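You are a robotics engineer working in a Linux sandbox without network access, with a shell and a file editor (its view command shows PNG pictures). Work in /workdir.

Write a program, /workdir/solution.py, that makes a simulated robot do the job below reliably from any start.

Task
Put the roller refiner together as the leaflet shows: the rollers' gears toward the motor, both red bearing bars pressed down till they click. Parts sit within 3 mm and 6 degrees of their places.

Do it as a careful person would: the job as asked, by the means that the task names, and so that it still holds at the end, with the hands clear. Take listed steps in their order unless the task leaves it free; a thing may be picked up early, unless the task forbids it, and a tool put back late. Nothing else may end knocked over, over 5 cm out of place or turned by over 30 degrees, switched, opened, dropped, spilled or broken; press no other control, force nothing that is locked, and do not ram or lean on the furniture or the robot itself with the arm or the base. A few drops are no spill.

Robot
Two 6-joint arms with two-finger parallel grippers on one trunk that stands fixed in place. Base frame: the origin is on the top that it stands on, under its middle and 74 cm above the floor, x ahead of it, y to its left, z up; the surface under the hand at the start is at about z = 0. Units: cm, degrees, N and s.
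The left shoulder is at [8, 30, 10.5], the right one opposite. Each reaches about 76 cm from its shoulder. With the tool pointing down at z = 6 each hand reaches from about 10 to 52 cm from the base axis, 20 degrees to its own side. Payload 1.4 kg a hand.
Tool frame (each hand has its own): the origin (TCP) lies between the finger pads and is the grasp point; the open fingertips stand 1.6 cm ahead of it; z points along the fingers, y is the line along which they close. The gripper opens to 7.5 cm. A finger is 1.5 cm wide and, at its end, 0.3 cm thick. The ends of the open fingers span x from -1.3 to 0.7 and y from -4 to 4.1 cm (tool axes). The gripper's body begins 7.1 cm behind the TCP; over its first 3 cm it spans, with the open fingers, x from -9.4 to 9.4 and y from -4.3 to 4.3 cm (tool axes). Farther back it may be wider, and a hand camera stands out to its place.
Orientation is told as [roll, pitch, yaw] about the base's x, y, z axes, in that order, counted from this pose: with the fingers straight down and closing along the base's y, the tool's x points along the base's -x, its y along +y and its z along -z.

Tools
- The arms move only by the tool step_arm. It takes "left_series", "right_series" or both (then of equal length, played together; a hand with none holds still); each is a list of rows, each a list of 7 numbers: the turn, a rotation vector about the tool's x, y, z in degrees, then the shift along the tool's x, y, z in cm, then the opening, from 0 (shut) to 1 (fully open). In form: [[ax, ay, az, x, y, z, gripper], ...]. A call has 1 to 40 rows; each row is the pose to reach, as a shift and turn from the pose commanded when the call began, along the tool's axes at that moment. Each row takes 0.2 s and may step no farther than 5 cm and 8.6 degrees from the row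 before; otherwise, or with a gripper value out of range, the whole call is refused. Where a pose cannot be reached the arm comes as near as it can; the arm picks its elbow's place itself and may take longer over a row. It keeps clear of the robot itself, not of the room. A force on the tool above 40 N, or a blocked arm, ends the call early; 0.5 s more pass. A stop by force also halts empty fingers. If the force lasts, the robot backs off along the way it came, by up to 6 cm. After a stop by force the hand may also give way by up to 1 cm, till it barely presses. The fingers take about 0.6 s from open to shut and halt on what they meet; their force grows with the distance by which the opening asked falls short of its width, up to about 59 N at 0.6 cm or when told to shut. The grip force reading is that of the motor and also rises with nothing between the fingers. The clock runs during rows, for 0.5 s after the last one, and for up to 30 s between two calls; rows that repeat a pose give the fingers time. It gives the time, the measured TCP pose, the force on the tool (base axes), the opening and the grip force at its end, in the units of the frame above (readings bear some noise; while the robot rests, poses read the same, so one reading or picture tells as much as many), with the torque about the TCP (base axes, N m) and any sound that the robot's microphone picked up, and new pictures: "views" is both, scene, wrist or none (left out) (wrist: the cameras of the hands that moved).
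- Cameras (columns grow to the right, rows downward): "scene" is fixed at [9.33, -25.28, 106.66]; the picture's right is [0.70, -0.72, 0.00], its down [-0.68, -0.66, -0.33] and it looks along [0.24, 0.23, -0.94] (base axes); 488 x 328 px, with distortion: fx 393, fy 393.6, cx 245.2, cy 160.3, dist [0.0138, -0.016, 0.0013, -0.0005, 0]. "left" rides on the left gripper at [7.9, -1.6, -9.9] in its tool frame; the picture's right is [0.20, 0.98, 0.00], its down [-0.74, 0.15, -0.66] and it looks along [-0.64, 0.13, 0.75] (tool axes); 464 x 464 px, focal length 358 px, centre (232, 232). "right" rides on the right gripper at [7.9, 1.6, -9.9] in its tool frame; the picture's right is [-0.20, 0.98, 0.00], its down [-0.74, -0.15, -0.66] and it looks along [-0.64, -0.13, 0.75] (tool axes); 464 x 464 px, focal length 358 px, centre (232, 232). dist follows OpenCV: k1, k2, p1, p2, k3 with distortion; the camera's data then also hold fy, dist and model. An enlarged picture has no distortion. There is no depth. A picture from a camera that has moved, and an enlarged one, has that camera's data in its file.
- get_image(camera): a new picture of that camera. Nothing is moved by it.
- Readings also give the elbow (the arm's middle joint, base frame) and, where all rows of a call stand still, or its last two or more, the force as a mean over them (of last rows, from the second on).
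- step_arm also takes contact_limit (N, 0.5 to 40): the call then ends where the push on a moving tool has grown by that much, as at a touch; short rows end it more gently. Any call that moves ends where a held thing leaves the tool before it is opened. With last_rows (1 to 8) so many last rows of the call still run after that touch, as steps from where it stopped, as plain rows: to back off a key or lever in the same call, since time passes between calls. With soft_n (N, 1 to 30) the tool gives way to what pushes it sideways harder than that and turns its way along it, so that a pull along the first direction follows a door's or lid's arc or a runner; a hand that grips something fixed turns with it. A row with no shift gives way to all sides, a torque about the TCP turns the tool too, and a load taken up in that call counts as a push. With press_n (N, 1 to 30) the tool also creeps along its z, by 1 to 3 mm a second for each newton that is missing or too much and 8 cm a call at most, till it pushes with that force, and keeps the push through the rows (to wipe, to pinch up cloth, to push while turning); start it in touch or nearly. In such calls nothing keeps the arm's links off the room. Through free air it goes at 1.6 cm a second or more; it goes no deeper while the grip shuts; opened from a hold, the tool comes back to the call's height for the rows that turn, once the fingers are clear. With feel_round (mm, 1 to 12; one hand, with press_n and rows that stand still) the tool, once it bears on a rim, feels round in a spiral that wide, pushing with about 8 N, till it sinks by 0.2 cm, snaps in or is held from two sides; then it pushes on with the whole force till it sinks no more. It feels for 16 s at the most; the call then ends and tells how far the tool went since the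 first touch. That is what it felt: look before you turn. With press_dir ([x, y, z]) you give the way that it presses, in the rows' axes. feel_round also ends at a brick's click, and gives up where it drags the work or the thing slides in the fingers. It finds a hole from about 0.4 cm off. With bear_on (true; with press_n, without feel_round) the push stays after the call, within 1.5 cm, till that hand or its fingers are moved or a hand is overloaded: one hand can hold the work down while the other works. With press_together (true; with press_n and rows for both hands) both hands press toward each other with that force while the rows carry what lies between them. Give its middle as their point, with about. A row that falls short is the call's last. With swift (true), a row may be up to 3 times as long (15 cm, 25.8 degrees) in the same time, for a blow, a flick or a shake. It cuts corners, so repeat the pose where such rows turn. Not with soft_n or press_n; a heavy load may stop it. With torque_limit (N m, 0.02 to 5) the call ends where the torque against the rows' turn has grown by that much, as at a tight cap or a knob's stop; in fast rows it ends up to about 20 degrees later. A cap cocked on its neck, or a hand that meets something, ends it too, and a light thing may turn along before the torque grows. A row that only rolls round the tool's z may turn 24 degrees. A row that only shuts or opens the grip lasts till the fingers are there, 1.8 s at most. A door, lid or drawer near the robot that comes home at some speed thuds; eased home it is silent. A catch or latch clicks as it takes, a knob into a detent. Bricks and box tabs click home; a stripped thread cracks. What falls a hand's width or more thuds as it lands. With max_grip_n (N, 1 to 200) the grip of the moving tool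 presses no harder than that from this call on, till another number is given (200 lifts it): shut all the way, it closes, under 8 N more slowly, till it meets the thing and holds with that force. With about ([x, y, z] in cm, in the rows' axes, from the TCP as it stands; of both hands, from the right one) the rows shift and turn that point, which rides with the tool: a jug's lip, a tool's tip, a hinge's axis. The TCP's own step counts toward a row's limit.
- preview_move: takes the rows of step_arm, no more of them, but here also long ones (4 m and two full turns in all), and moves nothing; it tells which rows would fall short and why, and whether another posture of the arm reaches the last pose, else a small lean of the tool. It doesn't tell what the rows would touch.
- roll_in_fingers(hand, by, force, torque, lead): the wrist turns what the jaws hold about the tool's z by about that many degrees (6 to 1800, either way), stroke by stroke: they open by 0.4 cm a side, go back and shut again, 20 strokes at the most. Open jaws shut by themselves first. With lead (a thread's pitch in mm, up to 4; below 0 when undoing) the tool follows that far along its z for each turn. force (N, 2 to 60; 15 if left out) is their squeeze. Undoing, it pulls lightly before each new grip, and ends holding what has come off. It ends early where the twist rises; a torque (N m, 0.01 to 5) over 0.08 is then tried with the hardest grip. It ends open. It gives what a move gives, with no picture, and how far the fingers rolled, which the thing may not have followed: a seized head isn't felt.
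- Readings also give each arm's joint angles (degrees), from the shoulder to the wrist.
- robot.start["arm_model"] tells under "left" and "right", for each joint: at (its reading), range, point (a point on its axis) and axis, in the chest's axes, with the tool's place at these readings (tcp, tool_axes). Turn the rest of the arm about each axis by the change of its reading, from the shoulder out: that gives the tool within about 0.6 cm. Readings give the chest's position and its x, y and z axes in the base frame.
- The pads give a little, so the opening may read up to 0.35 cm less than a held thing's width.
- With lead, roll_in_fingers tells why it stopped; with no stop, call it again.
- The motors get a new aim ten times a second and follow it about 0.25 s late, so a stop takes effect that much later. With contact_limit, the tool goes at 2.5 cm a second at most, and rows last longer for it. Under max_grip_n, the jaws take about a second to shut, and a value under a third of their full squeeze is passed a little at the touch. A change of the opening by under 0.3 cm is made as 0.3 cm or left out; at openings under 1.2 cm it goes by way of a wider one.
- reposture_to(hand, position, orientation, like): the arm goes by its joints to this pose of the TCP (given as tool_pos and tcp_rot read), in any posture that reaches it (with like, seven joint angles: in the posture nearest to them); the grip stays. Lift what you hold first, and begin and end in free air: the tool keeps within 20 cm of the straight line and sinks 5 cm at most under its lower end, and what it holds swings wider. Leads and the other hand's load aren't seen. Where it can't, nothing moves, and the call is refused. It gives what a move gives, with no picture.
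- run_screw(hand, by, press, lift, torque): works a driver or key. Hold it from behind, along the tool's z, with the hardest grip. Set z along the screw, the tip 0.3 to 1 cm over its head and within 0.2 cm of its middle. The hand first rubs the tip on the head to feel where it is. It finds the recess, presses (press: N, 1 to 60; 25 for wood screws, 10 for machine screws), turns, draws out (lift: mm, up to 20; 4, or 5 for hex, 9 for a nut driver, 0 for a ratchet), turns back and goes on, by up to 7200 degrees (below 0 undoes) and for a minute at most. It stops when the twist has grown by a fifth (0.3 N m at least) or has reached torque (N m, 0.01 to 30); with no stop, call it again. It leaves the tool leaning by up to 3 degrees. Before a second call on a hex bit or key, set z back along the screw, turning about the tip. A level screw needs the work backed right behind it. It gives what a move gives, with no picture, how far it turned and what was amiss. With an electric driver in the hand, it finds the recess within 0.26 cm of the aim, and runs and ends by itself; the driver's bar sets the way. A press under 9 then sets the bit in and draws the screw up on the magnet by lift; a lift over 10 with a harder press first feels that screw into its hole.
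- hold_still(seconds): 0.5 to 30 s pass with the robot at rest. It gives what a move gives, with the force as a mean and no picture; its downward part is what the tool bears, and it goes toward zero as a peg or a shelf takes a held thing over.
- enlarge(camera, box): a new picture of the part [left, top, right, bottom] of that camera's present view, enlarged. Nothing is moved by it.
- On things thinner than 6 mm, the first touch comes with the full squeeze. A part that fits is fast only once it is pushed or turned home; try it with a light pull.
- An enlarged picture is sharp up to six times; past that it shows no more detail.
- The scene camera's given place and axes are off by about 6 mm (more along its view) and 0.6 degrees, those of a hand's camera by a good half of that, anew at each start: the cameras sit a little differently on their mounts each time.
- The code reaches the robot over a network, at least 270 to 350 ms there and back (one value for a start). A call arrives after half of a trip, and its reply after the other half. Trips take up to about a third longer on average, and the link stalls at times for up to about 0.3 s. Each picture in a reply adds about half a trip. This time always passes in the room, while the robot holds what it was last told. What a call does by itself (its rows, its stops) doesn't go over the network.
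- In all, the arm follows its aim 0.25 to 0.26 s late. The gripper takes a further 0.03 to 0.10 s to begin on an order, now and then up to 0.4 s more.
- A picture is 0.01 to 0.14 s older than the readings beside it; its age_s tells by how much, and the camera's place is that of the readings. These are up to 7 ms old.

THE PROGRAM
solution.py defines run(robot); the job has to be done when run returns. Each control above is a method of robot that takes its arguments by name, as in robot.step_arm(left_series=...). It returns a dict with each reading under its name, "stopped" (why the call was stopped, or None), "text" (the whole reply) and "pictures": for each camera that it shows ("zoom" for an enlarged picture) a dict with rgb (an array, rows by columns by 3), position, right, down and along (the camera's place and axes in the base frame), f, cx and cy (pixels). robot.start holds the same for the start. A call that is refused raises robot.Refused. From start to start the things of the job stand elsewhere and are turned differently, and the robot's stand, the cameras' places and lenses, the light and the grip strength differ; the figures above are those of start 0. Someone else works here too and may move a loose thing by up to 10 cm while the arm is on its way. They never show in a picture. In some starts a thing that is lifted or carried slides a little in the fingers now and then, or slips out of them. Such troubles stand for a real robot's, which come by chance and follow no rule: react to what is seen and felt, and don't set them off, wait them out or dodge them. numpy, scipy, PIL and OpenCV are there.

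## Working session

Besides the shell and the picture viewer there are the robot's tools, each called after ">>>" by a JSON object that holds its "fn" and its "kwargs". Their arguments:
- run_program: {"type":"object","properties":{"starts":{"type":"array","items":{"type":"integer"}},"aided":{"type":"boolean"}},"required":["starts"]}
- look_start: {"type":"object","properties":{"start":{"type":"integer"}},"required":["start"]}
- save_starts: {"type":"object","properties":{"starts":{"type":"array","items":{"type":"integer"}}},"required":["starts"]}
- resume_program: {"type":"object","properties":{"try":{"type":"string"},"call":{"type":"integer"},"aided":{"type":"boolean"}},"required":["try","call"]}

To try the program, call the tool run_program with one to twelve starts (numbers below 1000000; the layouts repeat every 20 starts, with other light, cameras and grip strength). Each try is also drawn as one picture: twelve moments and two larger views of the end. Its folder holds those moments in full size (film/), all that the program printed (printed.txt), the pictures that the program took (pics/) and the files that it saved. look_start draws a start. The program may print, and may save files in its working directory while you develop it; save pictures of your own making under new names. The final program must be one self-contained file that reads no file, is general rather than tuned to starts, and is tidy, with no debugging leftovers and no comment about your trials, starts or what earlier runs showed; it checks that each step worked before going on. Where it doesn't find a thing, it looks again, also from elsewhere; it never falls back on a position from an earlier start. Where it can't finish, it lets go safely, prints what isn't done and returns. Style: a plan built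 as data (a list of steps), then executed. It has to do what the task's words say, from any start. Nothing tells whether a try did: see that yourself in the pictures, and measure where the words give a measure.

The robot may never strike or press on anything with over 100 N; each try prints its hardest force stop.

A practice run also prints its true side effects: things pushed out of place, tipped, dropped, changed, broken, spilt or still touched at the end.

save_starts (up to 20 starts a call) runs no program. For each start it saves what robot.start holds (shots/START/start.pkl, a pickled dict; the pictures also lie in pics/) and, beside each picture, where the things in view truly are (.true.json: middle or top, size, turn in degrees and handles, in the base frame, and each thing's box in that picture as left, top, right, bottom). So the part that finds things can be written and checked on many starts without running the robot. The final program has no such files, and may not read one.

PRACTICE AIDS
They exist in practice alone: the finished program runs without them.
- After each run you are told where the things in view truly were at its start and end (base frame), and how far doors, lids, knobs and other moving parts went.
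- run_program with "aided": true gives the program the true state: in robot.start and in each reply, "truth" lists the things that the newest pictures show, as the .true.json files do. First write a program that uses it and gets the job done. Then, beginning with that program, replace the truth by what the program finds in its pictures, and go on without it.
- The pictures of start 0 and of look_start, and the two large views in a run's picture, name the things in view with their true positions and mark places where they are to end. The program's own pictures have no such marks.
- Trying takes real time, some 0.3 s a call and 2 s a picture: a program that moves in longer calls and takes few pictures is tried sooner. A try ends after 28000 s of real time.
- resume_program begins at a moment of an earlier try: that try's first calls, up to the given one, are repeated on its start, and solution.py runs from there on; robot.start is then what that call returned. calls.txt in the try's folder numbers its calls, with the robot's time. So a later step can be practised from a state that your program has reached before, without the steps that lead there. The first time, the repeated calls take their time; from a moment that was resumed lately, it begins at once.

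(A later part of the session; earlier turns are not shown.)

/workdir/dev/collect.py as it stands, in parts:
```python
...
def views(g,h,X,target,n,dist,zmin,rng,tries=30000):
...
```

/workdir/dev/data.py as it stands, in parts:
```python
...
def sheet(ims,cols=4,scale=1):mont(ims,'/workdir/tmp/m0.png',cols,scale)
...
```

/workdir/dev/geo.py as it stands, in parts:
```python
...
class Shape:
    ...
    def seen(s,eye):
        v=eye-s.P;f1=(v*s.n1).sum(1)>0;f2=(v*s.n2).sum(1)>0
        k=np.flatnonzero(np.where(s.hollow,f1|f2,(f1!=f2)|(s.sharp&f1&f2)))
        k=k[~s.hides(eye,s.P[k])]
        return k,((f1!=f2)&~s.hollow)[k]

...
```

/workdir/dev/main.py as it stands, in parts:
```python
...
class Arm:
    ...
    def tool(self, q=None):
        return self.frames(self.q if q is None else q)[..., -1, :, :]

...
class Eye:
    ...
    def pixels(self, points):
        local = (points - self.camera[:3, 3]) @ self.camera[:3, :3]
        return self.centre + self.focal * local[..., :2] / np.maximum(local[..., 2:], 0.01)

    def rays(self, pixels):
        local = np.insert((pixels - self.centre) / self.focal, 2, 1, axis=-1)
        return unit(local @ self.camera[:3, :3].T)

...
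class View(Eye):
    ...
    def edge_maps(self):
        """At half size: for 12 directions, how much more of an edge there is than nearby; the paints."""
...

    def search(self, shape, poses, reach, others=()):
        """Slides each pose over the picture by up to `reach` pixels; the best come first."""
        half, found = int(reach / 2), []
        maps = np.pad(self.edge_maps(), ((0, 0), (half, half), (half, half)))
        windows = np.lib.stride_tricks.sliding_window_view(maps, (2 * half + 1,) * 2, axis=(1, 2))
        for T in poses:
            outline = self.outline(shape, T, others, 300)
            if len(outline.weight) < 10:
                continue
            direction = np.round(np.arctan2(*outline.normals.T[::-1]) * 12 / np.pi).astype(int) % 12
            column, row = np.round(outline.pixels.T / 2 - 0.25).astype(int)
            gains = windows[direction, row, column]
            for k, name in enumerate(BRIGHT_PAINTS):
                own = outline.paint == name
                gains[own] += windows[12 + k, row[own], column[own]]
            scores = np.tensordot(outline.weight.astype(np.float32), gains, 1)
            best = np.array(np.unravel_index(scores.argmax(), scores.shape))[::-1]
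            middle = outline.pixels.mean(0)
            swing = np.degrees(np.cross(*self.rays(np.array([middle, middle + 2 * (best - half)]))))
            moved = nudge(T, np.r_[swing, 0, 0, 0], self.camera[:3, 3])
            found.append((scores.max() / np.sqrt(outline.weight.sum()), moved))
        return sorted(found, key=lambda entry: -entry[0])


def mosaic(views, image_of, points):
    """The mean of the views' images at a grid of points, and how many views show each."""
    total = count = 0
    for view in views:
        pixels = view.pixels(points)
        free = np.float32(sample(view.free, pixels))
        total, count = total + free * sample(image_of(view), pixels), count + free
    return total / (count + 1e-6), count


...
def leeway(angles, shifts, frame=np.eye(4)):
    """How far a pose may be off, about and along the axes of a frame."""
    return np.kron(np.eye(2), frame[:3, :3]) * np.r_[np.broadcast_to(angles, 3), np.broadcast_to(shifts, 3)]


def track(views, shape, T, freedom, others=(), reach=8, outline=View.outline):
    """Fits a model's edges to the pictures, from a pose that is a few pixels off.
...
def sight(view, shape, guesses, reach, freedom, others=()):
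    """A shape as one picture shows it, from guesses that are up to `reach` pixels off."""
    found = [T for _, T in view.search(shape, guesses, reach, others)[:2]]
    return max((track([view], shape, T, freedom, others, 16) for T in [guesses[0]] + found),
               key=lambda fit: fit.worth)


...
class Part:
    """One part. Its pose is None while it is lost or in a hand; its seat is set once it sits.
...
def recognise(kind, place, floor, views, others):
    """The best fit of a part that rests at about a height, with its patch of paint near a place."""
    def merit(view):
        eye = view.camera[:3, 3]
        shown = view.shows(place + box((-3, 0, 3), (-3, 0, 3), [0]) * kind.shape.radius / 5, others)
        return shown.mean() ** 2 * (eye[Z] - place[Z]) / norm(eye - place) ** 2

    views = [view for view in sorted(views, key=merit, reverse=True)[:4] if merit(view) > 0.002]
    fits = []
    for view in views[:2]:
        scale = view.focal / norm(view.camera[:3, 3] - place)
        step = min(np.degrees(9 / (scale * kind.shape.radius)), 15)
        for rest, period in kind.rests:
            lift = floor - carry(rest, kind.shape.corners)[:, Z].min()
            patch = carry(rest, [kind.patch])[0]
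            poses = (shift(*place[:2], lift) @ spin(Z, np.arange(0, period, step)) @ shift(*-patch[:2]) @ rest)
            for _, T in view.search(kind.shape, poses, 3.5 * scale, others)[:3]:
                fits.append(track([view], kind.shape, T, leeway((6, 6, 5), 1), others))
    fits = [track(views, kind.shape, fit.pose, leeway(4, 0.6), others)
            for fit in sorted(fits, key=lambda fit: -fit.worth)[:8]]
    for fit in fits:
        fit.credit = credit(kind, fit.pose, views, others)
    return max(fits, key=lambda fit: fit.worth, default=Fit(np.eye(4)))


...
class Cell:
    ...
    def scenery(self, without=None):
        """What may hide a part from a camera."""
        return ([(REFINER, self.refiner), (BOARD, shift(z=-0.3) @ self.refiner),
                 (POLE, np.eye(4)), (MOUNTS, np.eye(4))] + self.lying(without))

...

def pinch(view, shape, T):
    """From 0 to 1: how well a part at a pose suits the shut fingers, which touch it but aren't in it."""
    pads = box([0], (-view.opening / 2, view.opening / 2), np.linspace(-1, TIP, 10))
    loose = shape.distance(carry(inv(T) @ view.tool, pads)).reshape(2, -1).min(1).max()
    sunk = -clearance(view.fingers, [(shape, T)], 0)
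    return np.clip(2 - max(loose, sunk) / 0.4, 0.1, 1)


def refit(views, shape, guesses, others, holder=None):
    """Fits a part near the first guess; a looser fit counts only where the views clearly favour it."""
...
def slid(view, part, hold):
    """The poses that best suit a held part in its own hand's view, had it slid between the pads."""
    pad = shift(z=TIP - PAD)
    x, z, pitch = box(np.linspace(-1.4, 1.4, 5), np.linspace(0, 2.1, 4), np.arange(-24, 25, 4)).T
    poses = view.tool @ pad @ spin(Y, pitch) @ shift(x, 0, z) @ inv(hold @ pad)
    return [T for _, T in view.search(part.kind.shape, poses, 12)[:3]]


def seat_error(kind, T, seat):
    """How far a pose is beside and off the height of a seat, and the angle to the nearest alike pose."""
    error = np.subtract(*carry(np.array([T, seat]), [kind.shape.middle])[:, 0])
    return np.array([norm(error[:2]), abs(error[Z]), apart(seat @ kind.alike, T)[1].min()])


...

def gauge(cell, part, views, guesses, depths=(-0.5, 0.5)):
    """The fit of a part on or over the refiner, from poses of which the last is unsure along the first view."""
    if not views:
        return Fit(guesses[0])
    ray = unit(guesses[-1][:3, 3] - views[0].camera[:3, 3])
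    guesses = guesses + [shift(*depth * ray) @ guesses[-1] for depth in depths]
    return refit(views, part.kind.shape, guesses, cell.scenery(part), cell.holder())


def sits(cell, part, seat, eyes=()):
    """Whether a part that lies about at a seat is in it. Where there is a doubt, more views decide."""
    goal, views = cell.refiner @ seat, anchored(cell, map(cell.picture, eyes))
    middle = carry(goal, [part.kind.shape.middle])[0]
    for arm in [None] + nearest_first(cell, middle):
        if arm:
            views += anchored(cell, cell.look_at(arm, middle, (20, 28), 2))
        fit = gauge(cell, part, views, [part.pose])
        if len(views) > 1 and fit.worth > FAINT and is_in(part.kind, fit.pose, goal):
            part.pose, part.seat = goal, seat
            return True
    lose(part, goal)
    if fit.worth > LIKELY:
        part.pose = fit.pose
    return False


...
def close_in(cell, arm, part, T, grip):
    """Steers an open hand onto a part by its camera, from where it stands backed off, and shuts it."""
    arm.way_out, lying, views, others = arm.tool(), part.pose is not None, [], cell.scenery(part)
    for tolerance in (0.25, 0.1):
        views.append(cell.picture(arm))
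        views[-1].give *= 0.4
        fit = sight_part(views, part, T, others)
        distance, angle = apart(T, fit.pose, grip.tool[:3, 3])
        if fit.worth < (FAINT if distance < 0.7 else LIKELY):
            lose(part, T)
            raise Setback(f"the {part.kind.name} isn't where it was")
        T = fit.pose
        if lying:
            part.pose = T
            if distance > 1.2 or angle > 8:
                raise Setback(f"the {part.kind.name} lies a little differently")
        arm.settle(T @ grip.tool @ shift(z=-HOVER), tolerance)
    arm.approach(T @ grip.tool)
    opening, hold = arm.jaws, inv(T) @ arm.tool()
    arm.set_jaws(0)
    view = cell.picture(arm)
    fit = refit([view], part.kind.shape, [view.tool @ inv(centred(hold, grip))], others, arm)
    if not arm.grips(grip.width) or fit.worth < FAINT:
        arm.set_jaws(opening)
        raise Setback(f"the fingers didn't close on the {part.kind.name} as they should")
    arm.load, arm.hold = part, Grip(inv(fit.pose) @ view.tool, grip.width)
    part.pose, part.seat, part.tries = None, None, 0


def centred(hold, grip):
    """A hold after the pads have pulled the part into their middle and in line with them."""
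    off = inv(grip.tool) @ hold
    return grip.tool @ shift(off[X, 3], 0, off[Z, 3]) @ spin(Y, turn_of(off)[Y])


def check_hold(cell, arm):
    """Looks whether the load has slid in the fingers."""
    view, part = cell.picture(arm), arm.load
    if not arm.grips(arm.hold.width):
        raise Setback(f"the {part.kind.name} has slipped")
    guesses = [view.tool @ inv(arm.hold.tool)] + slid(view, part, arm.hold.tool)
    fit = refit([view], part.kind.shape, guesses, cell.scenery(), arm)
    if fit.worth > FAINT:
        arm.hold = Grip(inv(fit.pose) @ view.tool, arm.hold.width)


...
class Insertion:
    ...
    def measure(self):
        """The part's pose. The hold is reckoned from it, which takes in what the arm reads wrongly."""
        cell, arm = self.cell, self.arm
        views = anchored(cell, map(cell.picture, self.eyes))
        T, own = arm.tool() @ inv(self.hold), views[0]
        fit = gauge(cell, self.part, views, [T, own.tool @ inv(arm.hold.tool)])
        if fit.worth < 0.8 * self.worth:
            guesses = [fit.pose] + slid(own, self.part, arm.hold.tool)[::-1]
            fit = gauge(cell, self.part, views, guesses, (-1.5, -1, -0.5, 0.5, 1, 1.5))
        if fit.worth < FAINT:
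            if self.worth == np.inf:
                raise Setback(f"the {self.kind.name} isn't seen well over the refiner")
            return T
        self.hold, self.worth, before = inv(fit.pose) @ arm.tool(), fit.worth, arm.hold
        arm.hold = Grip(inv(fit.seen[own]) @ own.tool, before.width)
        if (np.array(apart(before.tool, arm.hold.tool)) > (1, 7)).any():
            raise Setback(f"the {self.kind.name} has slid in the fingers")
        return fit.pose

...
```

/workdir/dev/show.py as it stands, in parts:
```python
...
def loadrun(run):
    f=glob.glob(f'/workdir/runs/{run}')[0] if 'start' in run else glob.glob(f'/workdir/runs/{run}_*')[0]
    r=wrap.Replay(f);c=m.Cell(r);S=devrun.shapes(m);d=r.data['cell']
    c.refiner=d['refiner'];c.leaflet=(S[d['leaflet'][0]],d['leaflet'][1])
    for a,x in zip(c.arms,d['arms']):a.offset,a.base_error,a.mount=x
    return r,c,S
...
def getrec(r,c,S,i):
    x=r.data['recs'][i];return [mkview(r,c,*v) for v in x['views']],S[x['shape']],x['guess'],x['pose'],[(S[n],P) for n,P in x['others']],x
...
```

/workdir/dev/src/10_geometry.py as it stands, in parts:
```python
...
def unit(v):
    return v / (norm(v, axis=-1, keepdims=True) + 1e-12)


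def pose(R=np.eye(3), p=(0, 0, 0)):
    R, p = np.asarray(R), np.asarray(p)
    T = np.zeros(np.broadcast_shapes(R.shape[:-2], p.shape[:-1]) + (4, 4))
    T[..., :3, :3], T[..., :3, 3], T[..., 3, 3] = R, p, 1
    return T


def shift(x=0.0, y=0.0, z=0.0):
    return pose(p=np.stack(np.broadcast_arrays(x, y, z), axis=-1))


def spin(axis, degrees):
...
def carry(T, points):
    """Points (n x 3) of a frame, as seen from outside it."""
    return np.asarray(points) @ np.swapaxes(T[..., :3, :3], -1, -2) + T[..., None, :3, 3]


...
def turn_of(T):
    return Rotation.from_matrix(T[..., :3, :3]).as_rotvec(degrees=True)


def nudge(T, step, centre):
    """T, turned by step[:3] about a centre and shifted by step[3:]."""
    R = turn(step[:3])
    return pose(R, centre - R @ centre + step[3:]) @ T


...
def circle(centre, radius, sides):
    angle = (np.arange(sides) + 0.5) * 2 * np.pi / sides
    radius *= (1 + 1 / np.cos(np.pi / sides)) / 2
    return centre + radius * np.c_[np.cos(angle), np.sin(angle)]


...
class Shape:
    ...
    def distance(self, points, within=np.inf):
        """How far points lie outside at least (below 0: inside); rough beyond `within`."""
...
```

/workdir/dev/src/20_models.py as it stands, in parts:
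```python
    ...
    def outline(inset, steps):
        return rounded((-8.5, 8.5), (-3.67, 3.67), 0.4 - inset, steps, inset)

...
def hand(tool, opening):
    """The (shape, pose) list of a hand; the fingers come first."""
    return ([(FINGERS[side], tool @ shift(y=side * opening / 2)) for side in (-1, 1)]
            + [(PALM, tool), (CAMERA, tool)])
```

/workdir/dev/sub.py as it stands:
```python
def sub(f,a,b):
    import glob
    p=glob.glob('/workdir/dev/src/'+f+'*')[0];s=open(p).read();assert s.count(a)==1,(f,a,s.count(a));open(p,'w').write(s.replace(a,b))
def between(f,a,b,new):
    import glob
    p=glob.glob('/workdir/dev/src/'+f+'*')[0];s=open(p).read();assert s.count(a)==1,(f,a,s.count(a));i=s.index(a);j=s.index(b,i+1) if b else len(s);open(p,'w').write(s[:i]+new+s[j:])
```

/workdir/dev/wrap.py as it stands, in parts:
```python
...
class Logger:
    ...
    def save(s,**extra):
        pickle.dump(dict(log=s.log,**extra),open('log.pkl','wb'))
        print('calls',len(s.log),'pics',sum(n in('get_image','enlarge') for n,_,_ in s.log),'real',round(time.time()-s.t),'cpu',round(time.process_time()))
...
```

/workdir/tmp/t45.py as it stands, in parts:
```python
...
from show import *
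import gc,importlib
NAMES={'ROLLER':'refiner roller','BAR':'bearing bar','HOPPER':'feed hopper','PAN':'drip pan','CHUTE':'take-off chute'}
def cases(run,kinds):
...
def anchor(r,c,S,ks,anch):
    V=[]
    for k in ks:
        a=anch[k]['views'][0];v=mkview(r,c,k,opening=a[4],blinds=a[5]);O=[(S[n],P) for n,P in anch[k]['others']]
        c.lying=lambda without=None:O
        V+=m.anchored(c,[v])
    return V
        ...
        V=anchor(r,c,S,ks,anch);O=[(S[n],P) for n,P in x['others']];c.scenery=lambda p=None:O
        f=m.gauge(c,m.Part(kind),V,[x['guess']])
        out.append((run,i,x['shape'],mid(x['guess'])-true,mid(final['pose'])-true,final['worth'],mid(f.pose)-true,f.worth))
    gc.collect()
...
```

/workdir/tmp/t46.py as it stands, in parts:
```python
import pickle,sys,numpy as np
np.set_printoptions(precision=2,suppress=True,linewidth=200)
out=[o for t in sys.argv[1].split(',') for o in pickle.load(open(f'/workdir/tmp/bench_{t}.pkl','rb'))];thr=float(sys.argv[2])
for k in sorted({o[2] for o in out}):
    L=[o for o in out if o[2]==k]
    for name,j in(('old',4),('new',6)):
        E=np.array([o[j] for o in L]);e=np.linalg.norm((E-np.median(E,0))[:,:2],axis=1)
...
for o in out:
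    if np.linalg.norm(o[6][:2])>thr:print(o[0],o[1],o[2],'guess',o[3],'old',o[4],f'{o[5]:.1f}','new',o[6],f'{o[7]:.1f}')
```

```bash
cd /workdir; cat > tmp/t51.py <<'E'
# redo the in-hand fits (close_in's and check_hold's) with the present code; compare with truth
from t45 import *
kinds=sys.argv[1].split(',');E=[]
for run in sys.argv[2:]:
    r,c,S=loadrun(run);recs=r.data['recs']
    R=[t for t in r.log[0][2]['truth']+[t for x in r.log[1:80] if isinstance(x[2],dict) for t in x[2].get('truth',[])] if t['name']=='roller refiner'][0]
    Tr=m.shift(*R['centre'][:2])@m.spin(2,R['yaw']+90)@m.shift(-3.1,.6,.9)
    for i,x in enumerate(recs):
        if x['tag']=='refit' and x['shape'] in kinds:
            V,sh,G,P,O,x=getrec(r,c,S,i);v=V[0];kind=getattr(m,x['shape'])
            mid=lambda T:m.carry(m.inv(c.refiner)@T,[sh.middle])[0]
            tr=[t for t in r.log[v.index][2].get('truth',[]) if t['name']==NAMES[x['shape']]]
            if not tr:continue
            true=min((m.carry(m.inv(Tr),[t['centre']])[0] for t in tr),key=lambda p:m.norm(p-mid(G)))
            f=m.refit(V,sh,[G]+m.slid(v,m.Part(kind),m.inv(G)@v.tool),O,v.arm)
            print(run,i,x['shape'],'guess',mid(G)-true,'old',mid(P)-true,f"{x['worth']:.1f} p{m.pinch(v,sh,P):.1f}",'new',mid(f.pose)-true,f'{f.worth:.1f} p{f.credit:.1f}')
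E
./py tmp/t51.py PAN 025_start140 025_start141 025_start146 025_start147 025_start149 025_start150 025_start155 025_start156 025_start158 025_start159 022_start124 022_start131
```

```text
025_start140 40 PAN guess [-0.12  0.3  -0.6 ] old [-0.18  0.45 -0.66] 6.8 p1.0 new [-0.14  0.51 -0.66] 8.5 p1.0
025_start140 41 PAN guess [-0.1   0.31 -0.53] old [-0.05  0.3  -0.55] 10.2 p1.0 new [-0.28  0.3  -0.38] 10.9 p1.0
025_start141 40 PAN guess [-0.36  0.38  0.32] old [-0.17  0.29  0.31] 8.9 p1.0 new [-0.3   0.3   0.32] 5.8 p1.0
025_start141 41 PAN guess [-0.18  0.33  0.46] old [0.51 0.18 0.02] 11.8 p1.0 new [0.46 0.17 0.02] 8.9 p1.0
025_start146 50 PAN guess [-0.38 -0.5  -0.09] old [-0.21 -0.41 -0.16] 5.7 p1.0 new [-0.12 -0.3  -0.04] 7.5 p1.0
025_start146 51 PAN guess [-0.25 -0.17 -0.08] old [-0.59 -1.87 -2.11] 9.1 p0.1 new [-0.32 -0.44 -0.24] 9.4 p1.0
025_start146 52 PAN guess [ 3.03  0.01 -0.38] old [ 2.8  0.  -0.3] 8.1 p0.1 new [ 2.84  0.01 -0.35] 0.6 p0.1
025_start146 55 PAN guess [ 1.28 -0.21 -0.18] old [ 2.11 -0.43  0.01] 6.8 p1.0 new [ 0.58 -0.41 -0.27] 9.7 p1.0
025_start146 56 PAN guess [ 1.81 -0.41  0.34] old [ 2.22 -1.36 -1.01] 8.3 p0.1 new [ 0.26 -0.46 -0.03] 9.8 p1.0
025_start146 117 PAN guess [ 1.89  0.69 -1.52] old [ 2.03  0.68 -2.28] 8.6 p0.1 new [ 1.56  0.65 -1.5 ] 0.6 p0.1
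025_start146 132 PAN guess [-0.45 -0.68  0.54] old [-0.71 -0.79  0.27] 7.1 p1.0 new [-0.71 -0.79  0.26] 7.9 p1.0
025_start146 133 PAN guess [-0.58 -0.61  0.41] old [-0.59 -0.65  0.36] 7.4 p1.0 new [-0.52 -0.62  0.39] 9.1 p1.0
025_start146 138 PAN guess [-0.03 -0.14  1.25] old [-0.02 -1.36 -0.14] 11.9 p0.7 new [ 0.04 -0.56  0.71] 11.2 p1.0
025_start146 140 PAN guess [ 0.12 -1.31 -0.12] old [ 0.14 -1.29 -0.12] 10.6 p0.7 new [ 0.16 -1.19 -0.09] 5.9 p0.7
025_start146 143 PAN guess [-0.45 -0.45  1.03] old [-0.92 -0.92  1.22] 2.8 p1.0 new [-0.87 -0.88  0.36] 6.4 p1.0
025_start146 144 PAN guess [ 0.81 -1.01 -0.7 ] old [ 0.9  -1.03 -0.81] 6.7 p0.2 new [ 0.96 -0.19  0.11] 5.6 p1.0
025_start146 147 PAN guess [ 0.65 -0.22  0.03] old [ 0.89 -0.48 -0.25] 5.2 p1.0 new [0.82 0.23 0.15] 10.7 p1.0
025_start146 148 PAN guess [ 0.79 -0.35 -0.13] old [1.22 0.35 0.33] 12.4 p1.0 new [0.98 0.24 0.23] 10.4 p1.0
025_start146 149 PAN guess [-0.55  1.01  0.1 ] old [-0.5   0.94  0.21] 16.0 p1.0 new [-0.43  0.89  0.22] 11.5 p1.0
025_start147 40 PAN guess [-0.37  0.09  0.12] old [-0.28  0.05 -0.  ] 9.5 p1.0 new [-0.35  0.11 -0.02] 9.2 p1.0
025_start147 41 PAN guess [-0.24  0.23  0.28] old [-0.43 -0.34 -0.34] 9.9 p1.0 new [-0.35 -0.11 -0.15] 7.7 p1.0
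025_start149 40 PAN guess [ 0.53 -0.1  -0.11] old [ 0.56 -0.32 -0.13] 12.3 p1.0 new [ 0.33 -0.26  0.05] 10.2 p1.0
025_start149 41 PAN guess [ 0.5  -0.29  0.  ] old [ 0.48 -0.29 -0.  ] 12.8 p1.0 new [ 0.51 -0.26 -0.06] 11.5 p1.0
025_start150 50 PAN guess [ 0.61 -0.07 -0.08] old [ 0.65 -0.33 -0.12] 12.9 p1.0 new [ 0.68 -0.3  -0.17] 9.1 p1.0
025_start150 51 PAN guess [ 0.54 -0.24  0.13] old [ 0.41 -0.21  0.02] 12.0 p1.0 new [ 0.4  -0.22 -0.  ] 8.6 p1.0
025_start155 50 PAN guess [0.21 0.09 0.48] old [ 0.61 -0.11  0.29] 13.9 p1.0 new [2.09 0.15 0.45] 11.8 p1.0
025_start155 51 PAN guess [ 0.71 -0.25  0.4 ] old [ 0.7  -0.26  0.38] 14.7 p1.0 new [ 0.68 -0.22  0.38] 11.0 p1.0
025_start155 88 PAN guess [-0.06  0.99  0.19] old [0.06 0.76 0.3 ] 14.8 p1.0 new [0.05 0.79 0.27] 9.9 p1.0
025_start155 93 PAN guess [-0.57  0.85 -0.1 ] old [-0.23  0.78  0.19] 7.1 p1.0 new [-0.28  0.81  0.11] 6.6 p1.0
025_start155 94 PAN guess [-0.07  0.64  0.59] old [-0.04  0.65  0.27] 8.8 p1.0 new [-0.01  0.52  0.34] 7.7 p1.0
025_start156 61 PAN guess [-0.28  0.29  0.59] old [-0.21  0.27  0.46] 6.6 p1.0 new [-0.48  0.17  0.66] 7.2 p1.0
025_start156 62 PAN guess [-0.2   0.28  0.67] old [0.55 0.51 0.08] 12.5 p1.0 new [0.33 0.43 0.23] 12.4 p1.0
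025_start158 40 PAN guess [-0.73  0.01  0.11] old [-0.64  0.01  0.07] 8.0 p1.0 new [-0.77  0.05  0.15] 7.7 p1.0
025_start158 41 PAN guess [-0.52  0.07  0.09] old [ 0.23 -0.03 -0.42] 14.5 p1.0 new [-0.01 -0.05 -0.27] 12.7 p1.0
025_start159 41 PAN guess [0.01 0.07 0.16] old [ 0.01 -0.01  0.14] 9.1 p1.0 new [-0.   -0.02  0.11] 9.2 p1.0
025_start159 42 PAN guess [0.04 0.23 0.6 ] old [-0.22 -0.42 -0.2 ] 11.2 p1.0 new [-0.23 -0.52 -0.3 ] 9.6 p1.0
025_start159 43 PAN guess [ 0.61  0.54 -0.17] old [ 0.82  0.64 -0.2 ] 14.5 p1.0 new [ 0.66  0.55 -0.23] 12.2 p1.0
025_start159 46 PAN guess [0.94 0.22 0.72] old [ 1.09 -0.07  0.39] 11.9 p1.0 new [2.48 0.78 1.71] 10.6 p1.0
025_start159 47 PAN guess [ 1.09 -0.02  0.48] old [ 1.11 -0.03  0.43] 11.5 p1.0 new [ 1.02 -0.08  0.39] 10.0 p1.0
022_start124 40 PAN guess [0.51 0.17 0.22] old [ 0.58 -0.01  0.04] 13.3 p1.0 new [0.58 0.04 0.01] 10.2 p1.0
022_start124 41 PAN guess [0.68 0.04 0.21] old [0.68 0.05 0.23] 12.5 p1.0 new [0.68 0.08 0.19] 10.0 p1.0
022_start131 42 PAN guess [-0.95  0.81  0.76] old [-0.9   0.79  0.73] 10.5 p1.0 new [-0.85  0.77  0.77] 9.0 p1.0
022_start131 43 PAN guess [-0.6   0.65  0.86] old [-0.62  0.67  0.86] 12.8 p1.0 new [-0.57  0.62  0.9 ] 11.3 p1.0
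```

```bash
cd /workdir; cat > tmp/t52.py <<'E'
from t45 import *
ims=[]
for a in sys.argv[1:]:
    run,i=a.split(':');i=int(i);r,c,S=loadrun(run)
    V,sh,G,P,O,x=getrec(r,c,S,i);v=V[0];kind=getattr(m,x['shape'])
    f=m.refit(V,sh,[G]+m.slid(v,m.Part(kind),m.inv(G)@v.tool),O,v.arm)
    g=m.refit(V,sh,[P],O,v.arm);print(a,f.worth,f.score,f.weakest,f.length,'|',g.worth,g.score,g.weakest,g.length,m.turn_of(m.inv(v.tool)@f.pose@m.inv(g.pose)@v.tool))
    sc=1.6;im=cv2.resize(v.rgb,None,fx=sc,fy=sc,interpolation=cv2.INTER_CUBIC)
    for T,col in((g.pose,(255,255,0)),(f.pose,(0,255,255))):
        for p in (v.outline(sh,T,O,1200).pixels+.5)*sc-.5:cv2.circle(im,tuple((p*16).round().astype(int)),12,col,-1,cv2.LINE_AA,4)
    ims.append(Image.fromarray(im))
sheet(ims,2)
E
./py tmp/t52.py 025_start155:50 025_start159:46
```

```text
025_start155:50 11.836820669461849 0.48465785590499105 0.38219167785481206 946.9366440992957 | 9.625612312991196 0.39050891807983135 0.38091740421789777 1097.8368232842954 [1.24 9.63 0.82]
025_start159:46 10.64542778097953 0.4401715462495563 0.3836031359769332 979.3327269705525 | 10.771493473010336 0.41834776829160236 0.32680388011984624 1144.8490441544218 [-0.53  8.03 -0.3 ]
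```

View /workdir/tmp/m0.png

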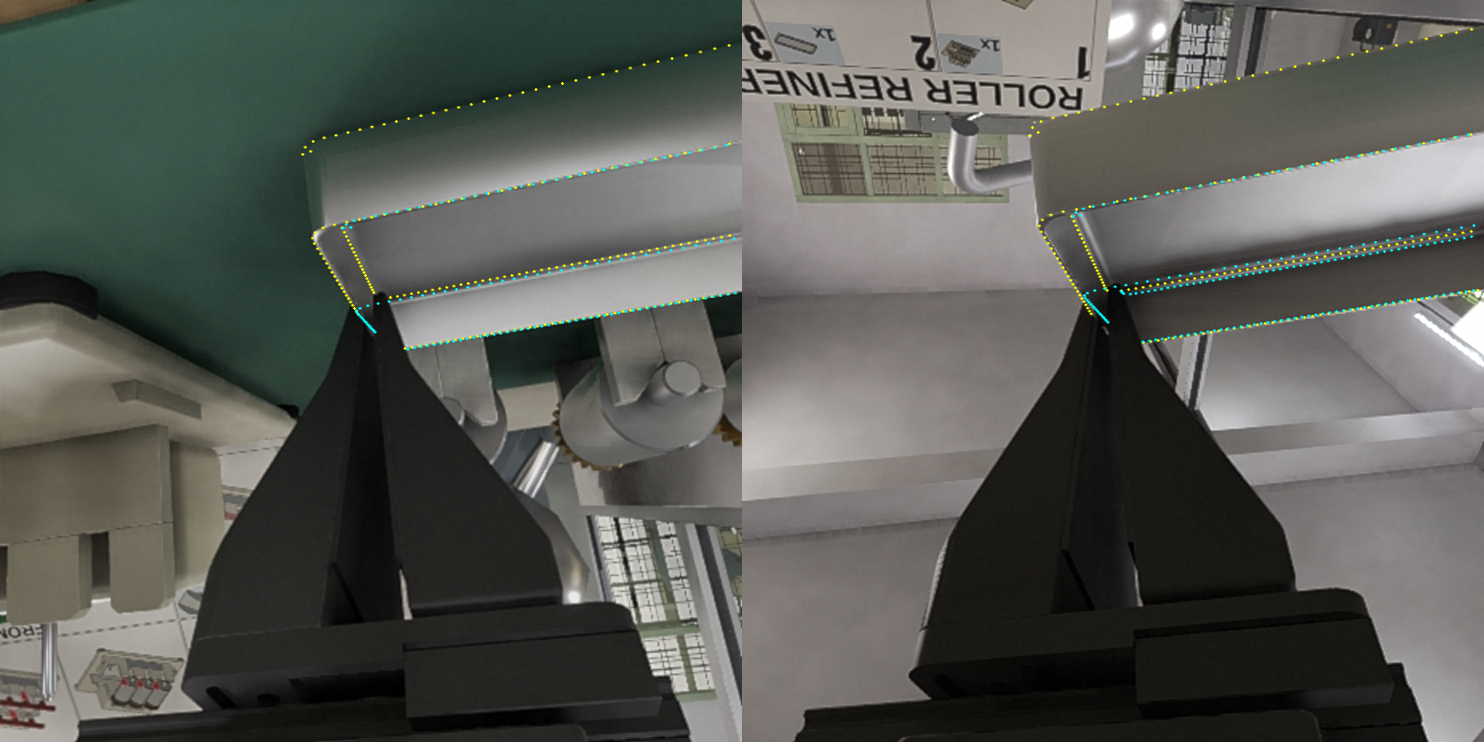

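```bash
cd /workdir; PYTHONPATH=dev python3 - <<'E'
from sub import *
between('40','    def search(self, shape, poses, reach, others=()):','def mosaic(','''    def slide(self, shape, T, reach, others):
        """Slides a pose over the picture by up to `reach` pixels; gives the best score and its pose."""
        half, outline = int(reach / 2), self.outline(shape, T, others, 300)
        if len(outline.weight) < 10:
            return 0.0, T
        windows = self.windows(half)
        direction = np.round(np.arctan2(*outline.normals.T[::-1]) * 12 / np.pi).astype(int) % 12
        column, row = np.round(outline.pixels.T / 2 - 0.25).astype(int)
        gains = windows[direction, row, column]
        for k, name in enumerate(BRIGHT_PAINTS):
            own = outline.paint == name
            gains[own] += windows[12 + k, row[own], column[own]]
        scores = np.tensordot(outline.weight.astype(np.float32), gains, 1)
        best = np.array(np.unravel_index(scores.argmax(), scores.shape))[::-1]
        middle = outline.pixels.mean(0)
        swing = np.degrees(np.cross(*self.rays(np.array([middle, middle + 2 * (best - half)]))))
        return scores.max() / np.sqrt(outline.weight.sum()), nudge(T, np.r_[swing, 0, 0, 0], self.camera[:3, 3])


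def search(views, shape, poses, reach, others, count):
    """So many of some poses as best suit the views, each moved to where the first view shows it."""
    found = [[view.slide(shape, T, reach, others) for view in views] for T in poses]
    found.sort(key=lambda entries: -sum(score for score, _ in entries))
    return [entries[0][1] for entries in found[:count]]


''')
sub('40','''    def slide(self, shape''','''    @functools.lru_cache(2)
    def windows(self, half):
        maps = np.pad(self.edge_maps(), ((0, 0), (half, half), (half, half)))
        return np.lib.stride_tricks.sliding_window_view(maps, (2 * half + 1,) * 2, axis=(1, 2))

    def slide(self, shape''')
sub('40','''    found = [T for _, T in view.search(shape, guesses, reach, others)[:2]]
''','''    found = search([view], shape, guesses, reach, others, 2)
''')
sub('55','''for _, T in view.search(kind.shape, poses, 3.5 * scale, others)[:3]:''','''for T in search([view], kind.shape, poses, 3.5 * scale, others, 3):''')
between('65','def pinch(','def seat_error(','''def pinched(view, shape, T):
    """From 0 to 1: how well both pads of the view's hand touch a part at a pose."""
    pads = box([0], (-view.opening / 2, view.opening / 2), np.linspace(-1, TIP, 10))
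    gap = shape.distance(carry(inv(T) @ view.tool, pads)).reshape(2, -1).min(1).max()
    return np.clip(2 - gap / 0.4, 0.1, 1)


def refit(views, shape, guesses, others, hold=None):
    """Fits a part near the first guess; a looser fit counts only where the views clearly favour it.

    With a hold, the first view's hand has the part, which is the less likely the farther it has slid.
    """
    near = track(views, shape, guesses[0], leeway(0.8, 0.12), others, 6)
    loose = [track(views, shape, T, leeway(2.5, 0.35), others, 14) for T in guesses]
    for fit in [near] + loose:
        if hold is not None and fit.seen:
            T = fit.seen[views[0]]
            slide = norm(carry(views[0].tool @ inv(hold), shape.corners) - carry(T, shape.corners), axis=1)
            fit.credit = pinched(views[0], shape, T) / (1 + 0.15 * slide.mean() ** 2)
    far = max(loose, key=lambda fit: fit.worth)
    return far if far.worth > near.worth + 0.5 else near


def slid(views, shape, hold, others):
    """The poses that best suit a part, had it slid between the pads of the first view's hand."""
    pad = shift(z=TIP - PAD)
    x, z, pitch = box(np.linspace(-1.4, 1.4, 5), np.linspace(-0.7, 2.1, 5), np.arange(-24, 25, 4)).T
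    poses = views[0].tool @ pad @ spin(Y, pitch) @ shift(x, 0, z) @ inv(hold @ pad)
    return search(views, shape, [T for T in poses if pinched(views[0], shape, T) > 0.5], 12, others, 4)


''')
between('65','def gauge(','def sits(','''def gauge(cell, part, views, guesses, hold=None):
    """The fit of a part on or over the refiner, from poses of which the last is unsure along the first view."""
    if not views:
        return Fit(guesses[0])
    ray = unit(guesses[-1][:3, 3] - views[0].camera[:3, 3])
    guesses = guesses + [shift(*depth * ray) @ guesses[-1] for depth in (-0.5, 0.5)]
    return refit(views, part.kind.shape, guesses, cell.scenery(part), hold)


''')
sub('80','''    opening, hold = arm.jaws, inv(T) @ arm.tool()
''','''    opening, hold = arm.jaws, centred(inv(T) @ arm.tool(), grip)
''')
sub('80','''[view.tool @ inv(centred(hold, grip))], others, arm)''','''[view.tool @ inv(hold)], others, hold)''')
sub('80','''    guesses = [view.tool @ inv(arm.hold.tool)] + slid(view, part, arm.hold.tool)
    fit = refit([view], part.kind.shape, guesses, cell.scenery(), arm)''','''    shape, hold, others = part.kind.shape, arm.hold.tool, cell.scenery()
    fit = refit([view], shape, [view.tool @ inv(hold)] + slid([view], shape, hold, others), others, hold)''')
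between('80','''        T, own = arm.tool() @ inv(self.hold), views[0]''','''        if fit.worth < FAINT:
            if self.worth''','''        T, own, before = arm.tool() @ inv(self.hold), views[0], arm.hold
        fit = gauge(cell, self.part, views, [T, own.tool @ inv(before.tool)], before.tool)
        if fit.worth < 0.8 * self.worth:
            guesses = slid(views, self.kind.shape, before.tool, cell.scenery())[::-1]
            fit = gauge(cell, self.part, views, [fit.pose] + guesses, before.tool)
''')
sub('80','''        self.hold, self.worth, before = inv(fit.pose) @ arm.tool(), fit.worth, arm.hold
''','''        self.hold, self.worth = inv(fit.pose) @ arm.tool(), fit.worth
''')
E
grep -n "\.search(" dev/src/* dev/*.py | grep -v main; sed -i 's/f=m.refit(V,sh,\[G\]+m.slid(v,m.Part(kind),m.inv(G)@v.tool),O,v.arm)/H=m.inv(G)@v.tool;f=m.refit(V,sh,[G]+m.slid(V,sh,H,O),O,H)/; s/m.pinch(/m.pinched(/' tmp/t51.py tmp/t52.py
python3 - <<'E'
s=open('/workdir/tmp/t45.py').read()
s=s.replace("        f=m.gauge(c,m.Part(kind),V,[x['guess']])\n","""        held=V[0].opening<[g.width for g in kind.grips if g.width>V[0].opening-.4 or 1][0]+.3 and m.pinched(V[0],kind.shape,final['pose'])>0 and len(V)<3
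        H=m.inv(x['guess'])@V[0].tool if held else None
        f=m.gauge(c,m.Part(kind),V,[x['guess']],H)
        if held and os.environ.get('WIDE'):f=m.gauge(c,m.Part(kind),V,[f.pose]+m.slid(V,kind.shape,H,O)[::-1],H)
""").replace("import gc,","import os,gc,")
open('/workdir/tmp/t45.py','w').write(s)
E
A="025_start140 025_start141 025_start146 025_start147 025_start149 025_start150 025_start155"; B="025_start156 025_start158 025_start159 022_start124 022_start131 022_start133 022_start134 022_start135 022_start137 022_start138"; echo "A='$A'; B='$B'" > tmp/runs.sh
./py -c "import main"; (time WIDE=1 ./py tmp/t45.py c PAN $A) 2>&1 | tail -3 & (sleep 3; WIDE=1 ./py tmp/t45.py d PAN $B) ; wait;  ./py tmp/t46.py c,d 0.3
```

```text
real	1m55.026s
user	1m52.506s
sys	0m0.660s
PAN old 151 median [ 0.02 -0.02 -0.  ] xy pct50/80/95 [0.1  0.36 1.42] >0.3: 35 worth 7.5
PAN new 151 median [ 0.04 -0.03  0.  ] xy pct50/80/95 [0.1  0.17 0.94] >0.3: 20 worth 7.9
025_start140 44 PAN guess [ 0.23  0.45 -0.34] old [0.18 0.19 0.08] 8.1 new [-0.07  0.4  -0.15] 10.8
025_start146 59 PAN guess [ 1.57 -0.4  -2.11] old [ 0.95 -0.27 -1.22] 4.2 new [ 1.4  -0.23 -2.08] 0.5
025_start146 66 PAN guess [ 0.88 -0.22 -1.31] old [ 0.9  -0.36 -1.11] 3.6 new [ 0.38 -0.05 -0.24] 5.6
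025_start146 69 PAN guess [ 0.99 -0.28 -1.29] old [ 0.37 -0.25 -1.6 ] 4.9 new [ 0.35 -0.29 -0.11] 5.9
025_start146 72 PAN guess [ 0.29 -0.2  -1.59] old [ 0.82 -0.22 -1.34] 3.6 new [ 0.35 -0.12 -0.04] 4.7
025_start146 76 PAN guess [ 0.33 -0.13 -1.49] old [ 1.55 -0.22 -2.09] 4.1 new [ 0.72 -0.41 -0.09] 7.2
025_start146 79 PAN guess [ 1.68 -0.13 -2.26] old [ 1.44 -0.31 -1.68] 5.2 new [ 2.39 -0.18 -1.13] 2.2
025_start146 82 PAN guess [ 1.27 -0.4  -1.97] old [ 1.33 -0.46 -1.83] 3.8 new [ 0.79 -0.21 -1.35] 2.5
025_start146 86 PAN guess [ 1.2  -0.44 -1.84] old [ 1.23 -0.47 -1.72] 3.8 new [ 0.8  -0.19 -0.65] 3.6
025_start146 90 PAN guess [ 1.19 -0.37 -1.95] old [ 1.32 -0.45 -1.84] 2.9 new [ 0.64 -0.12 -0.83] 4.0
025_start146 94 PAN guess [ 1.18 -0.36 -1.87] old [ 1.54 -0.42 -2.08] 2.9 new [ 0.83 -0.18 -0.69] 4.0
025_start146 98 PAN guess [ 1.23 -0.41 -1.96] old [ 1.83 -0.59 -2.21] 4.3 new [ 0.82 -0.48 -0.7 ] 1.5
025_start146 102 PAN guess [ 1.79 -0.61 -2.02] old [ 1.7  -0.55 -2.09] 3.9 new [ 1.63 -0.52 -2.07] 0.3
025_start146 105 PAN guess [ 1.84 -0.59 -1.95] old [ 1.61 -0.48 -1.98] 4.2 new [ 0.97 -0.29 -1.52] 0.9
025_start146 108 PAN guess [ 1.83 -0.59 -2.03] old [ 1.83 -0.59 -2.06] 3.6 new [ 1.75 -0.54 -2.09] 0.2
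025_start146 111 PAN guess [ 1.85 -0.54 -1.84] old [ 1.59 -0.56 -1.75] 3.4 new [ 1.7  -0.56 -1.91] 0.2
025_start146 115 PAN guess [ 1.89 -0.55 -1.86] old [ 0.79 -0.38 -1.1 ] 3.9 new [ 1.8  -0.66 -1.99] 0.1
025_start155 69 PAN guess [ 0.82  0.14 -0.01] old [ 0.91  0.03 -0.05] 7.1 new [ 0.33 -0.03  0.02] 10.4
025_start155 76 PAN guess [ 1.14  0.18 -0.24] old [ 1.17 -0.15 -0.16] 9.7 new [ 0.38 -0.07 -0.09] 9.9
025_start155 79 PAN guess [ 1.23 -0.28 -0.19] old [ 1.42  0.09 -0.23] 7.0 new [ 1.02 -0.25 -0.33] 8.4
022_start131 64 PAN guess [ 0.2   0.   -0.18] old [-0.15  0.03  0.1 ] 6.1 new [ 0.57 -0.05 -0.16] 6.1
```

```bash
cd /workdir; cat > tmp/t53.py <<'E'
from t45 import *
ims=[];want={}
for a in sys.argv[1:]:
    run,i=a.split(':');want.setdefault(run,[]).append(int(i))
for run in want:
  for r,c,S,i,x,final,ks,anch,kind,mid,true in cases(run,list(NAMES)):
    if i not in want[run]:continue
    V=anchor(r,c,S,ks,anch);O=[(S[n],P) for n,P in x['others']];c.scenery=lambda p=None:O
    f=m.gauge(c,m.Part(kind),V,[x['guess']]);print(i,mid(f.pose)-true,f.worth,m.norm(f.doubt,axis=1))
    for v in V:
        print('  give',m.norm(v.give,axis=1),'seen',mid(f.seen[v])-true)
        sc=1.1;im=cv2.resize(v.rgb,None,fx=sc,fy=sc,interpolation=cv2.INTER_CUBIC)
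        for sh,T,col,o in((kind.shape,f.seen[v],(255,255,0),O),(m.REFINER,c.refiner,(0,255,255),[(kind.shape,f.pose)])):
            for p in (v.outline(sh,T,o,1200).pixels+.5)*sc-.5:cv2.circle(im,tuple((p*16).round().astype(int)),8,col,-1,cv2.LINE_AA,4)
        ims.append(Image.fromarray(im))
sheet(ims,min(len(ims),3) if len(ims)!=4 else 2)
E
./py tmp/t53.py 025_start155:69 025_start155:79
```

```text
69 [ 0.34 -0.03  0.02] 10.915277637473622 [0.16 0.23 0.26 0.04 0.05 0.03]
  give [0.29 0.43 0.33 0.08 0.04 0.07] seen [ 0.37 -0.04 -0.02]
  give [0.14 0.13 0.13 0.03 0.04 0.04] seen [ 0.33 -0.01  0.03]
79 [ 0.77 -0.63 -0.36] 10.019538718892333 [0.17 0.24 0.28 0.04 0.05 0.04]
  give [0.37 0.46 0.35 0.15 0.05 0.15] seen [ 0.62 -0.73 -0.23]
  give [0.15 0.14 0.13 0.03 0.04 0.04] seen [ 0.78 -0.62 -0.35]
```

View /workdir/tmp/m0.png

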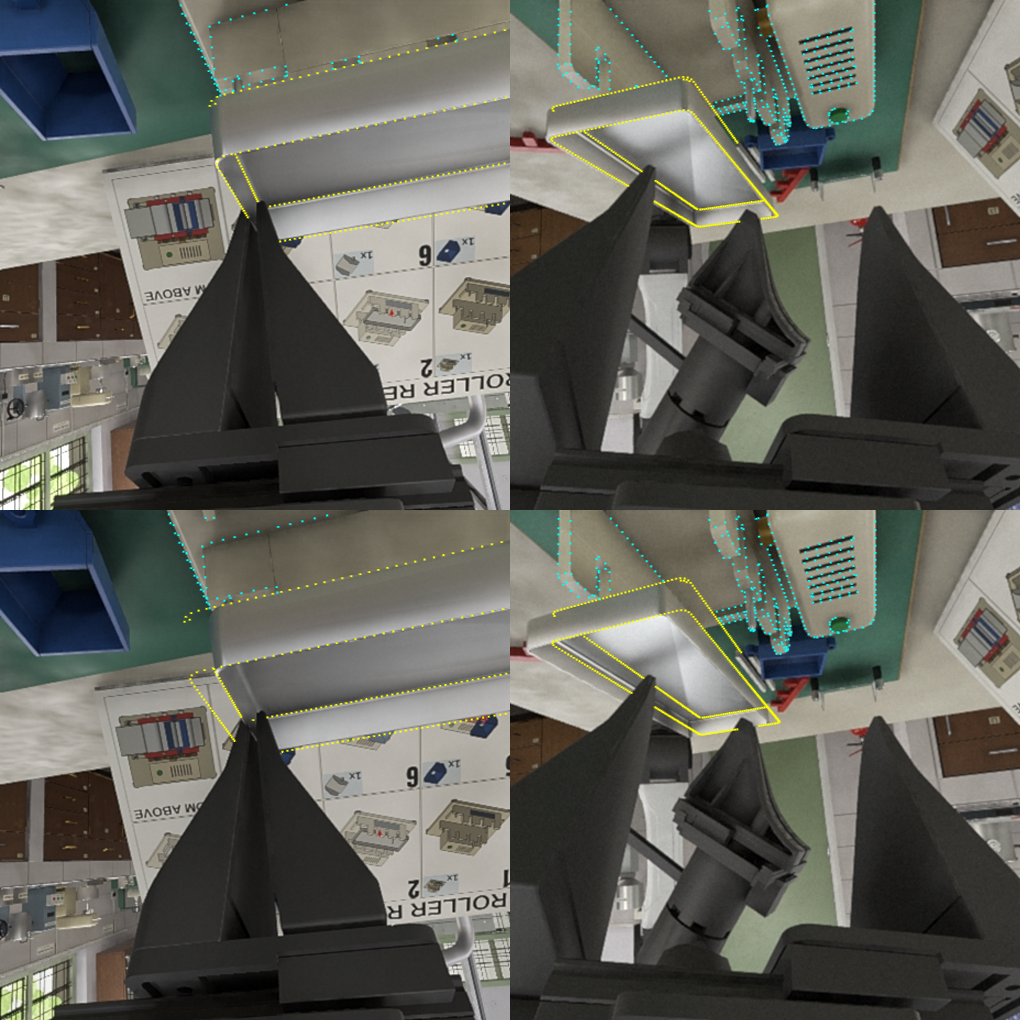

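```bash
cd /workdir; cat > tmp/t54.py <<'E'
from t45 import *
run,want=sys.argv[1],int(sys.argv[2])
for r,c,S,i,x,final,ks,anch,kind,mid,true in cases(run,list(NAMES)):
    if i!=want:continue
    print([ (t['name'],t['centre'],t['yaw'],t['tilt']) for k in (0,ks[0]) for t in r.log[k][2]['truth'] if t['name'] in('roller refiner','drip pan')])
    V=anchor(r,c,S,ks,anch);O=[(S[n],P) for n,P in x['others']];c.scenery=lambda p=None:O
    for G in(x['guess'],m.shift(*(true-mid(x['guess'])))@x['guess']):
        f=m.gauge(c,m.Part(kind),V,[G]);print(i,mid(f.pose)-true,f.worth,m.turn_of(m.inv(c.refiner)@f.pose@m.spin(2,-90)))
    v=V[1];sc=4;im=cv2.resize(v.rgb,None,fx=sc,fy=sc,interpolation=cv2.INTER_CUBIC)
    for sh,T,col,o in((kind.shape,f.seen[v],(255,255,0),O),(m.REFINER,c.refiner,(0,255,255),[(kind.shape,f.pose)])):
        for p in (v.outline(sh,T,o,1200).pixels+.5)*sc-.5:cv2.circle(im,tuple((p*16).round().astype(int)),14,col,-1,cv2.LINE_AA,4)
    Image.fromarray(im[:880,:1400]).save('tmp/m0.png')
E
./py tmp/t54.py 025_start155 69
```

```text
[('drip pan', [20.3, 23.0, 1.7], -90.0, 0), ('roller refiner', [28.1, -2.1, 6.2], -90.0, 0), ('drip pan', [24.3, -1.7, 13.1], -91.0, 2), ('roller refiner', [28.1, -2.1, 6.2], -90.0, 0)]
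69 [ 0.34 -0.03  0.02] 10.915277637473622 [ -2.85   0.95 179.42]
69 [-0.03 -0.05 -0.  ] 11.696474450088052 [ -0.43   1.32 178.5 ]
```

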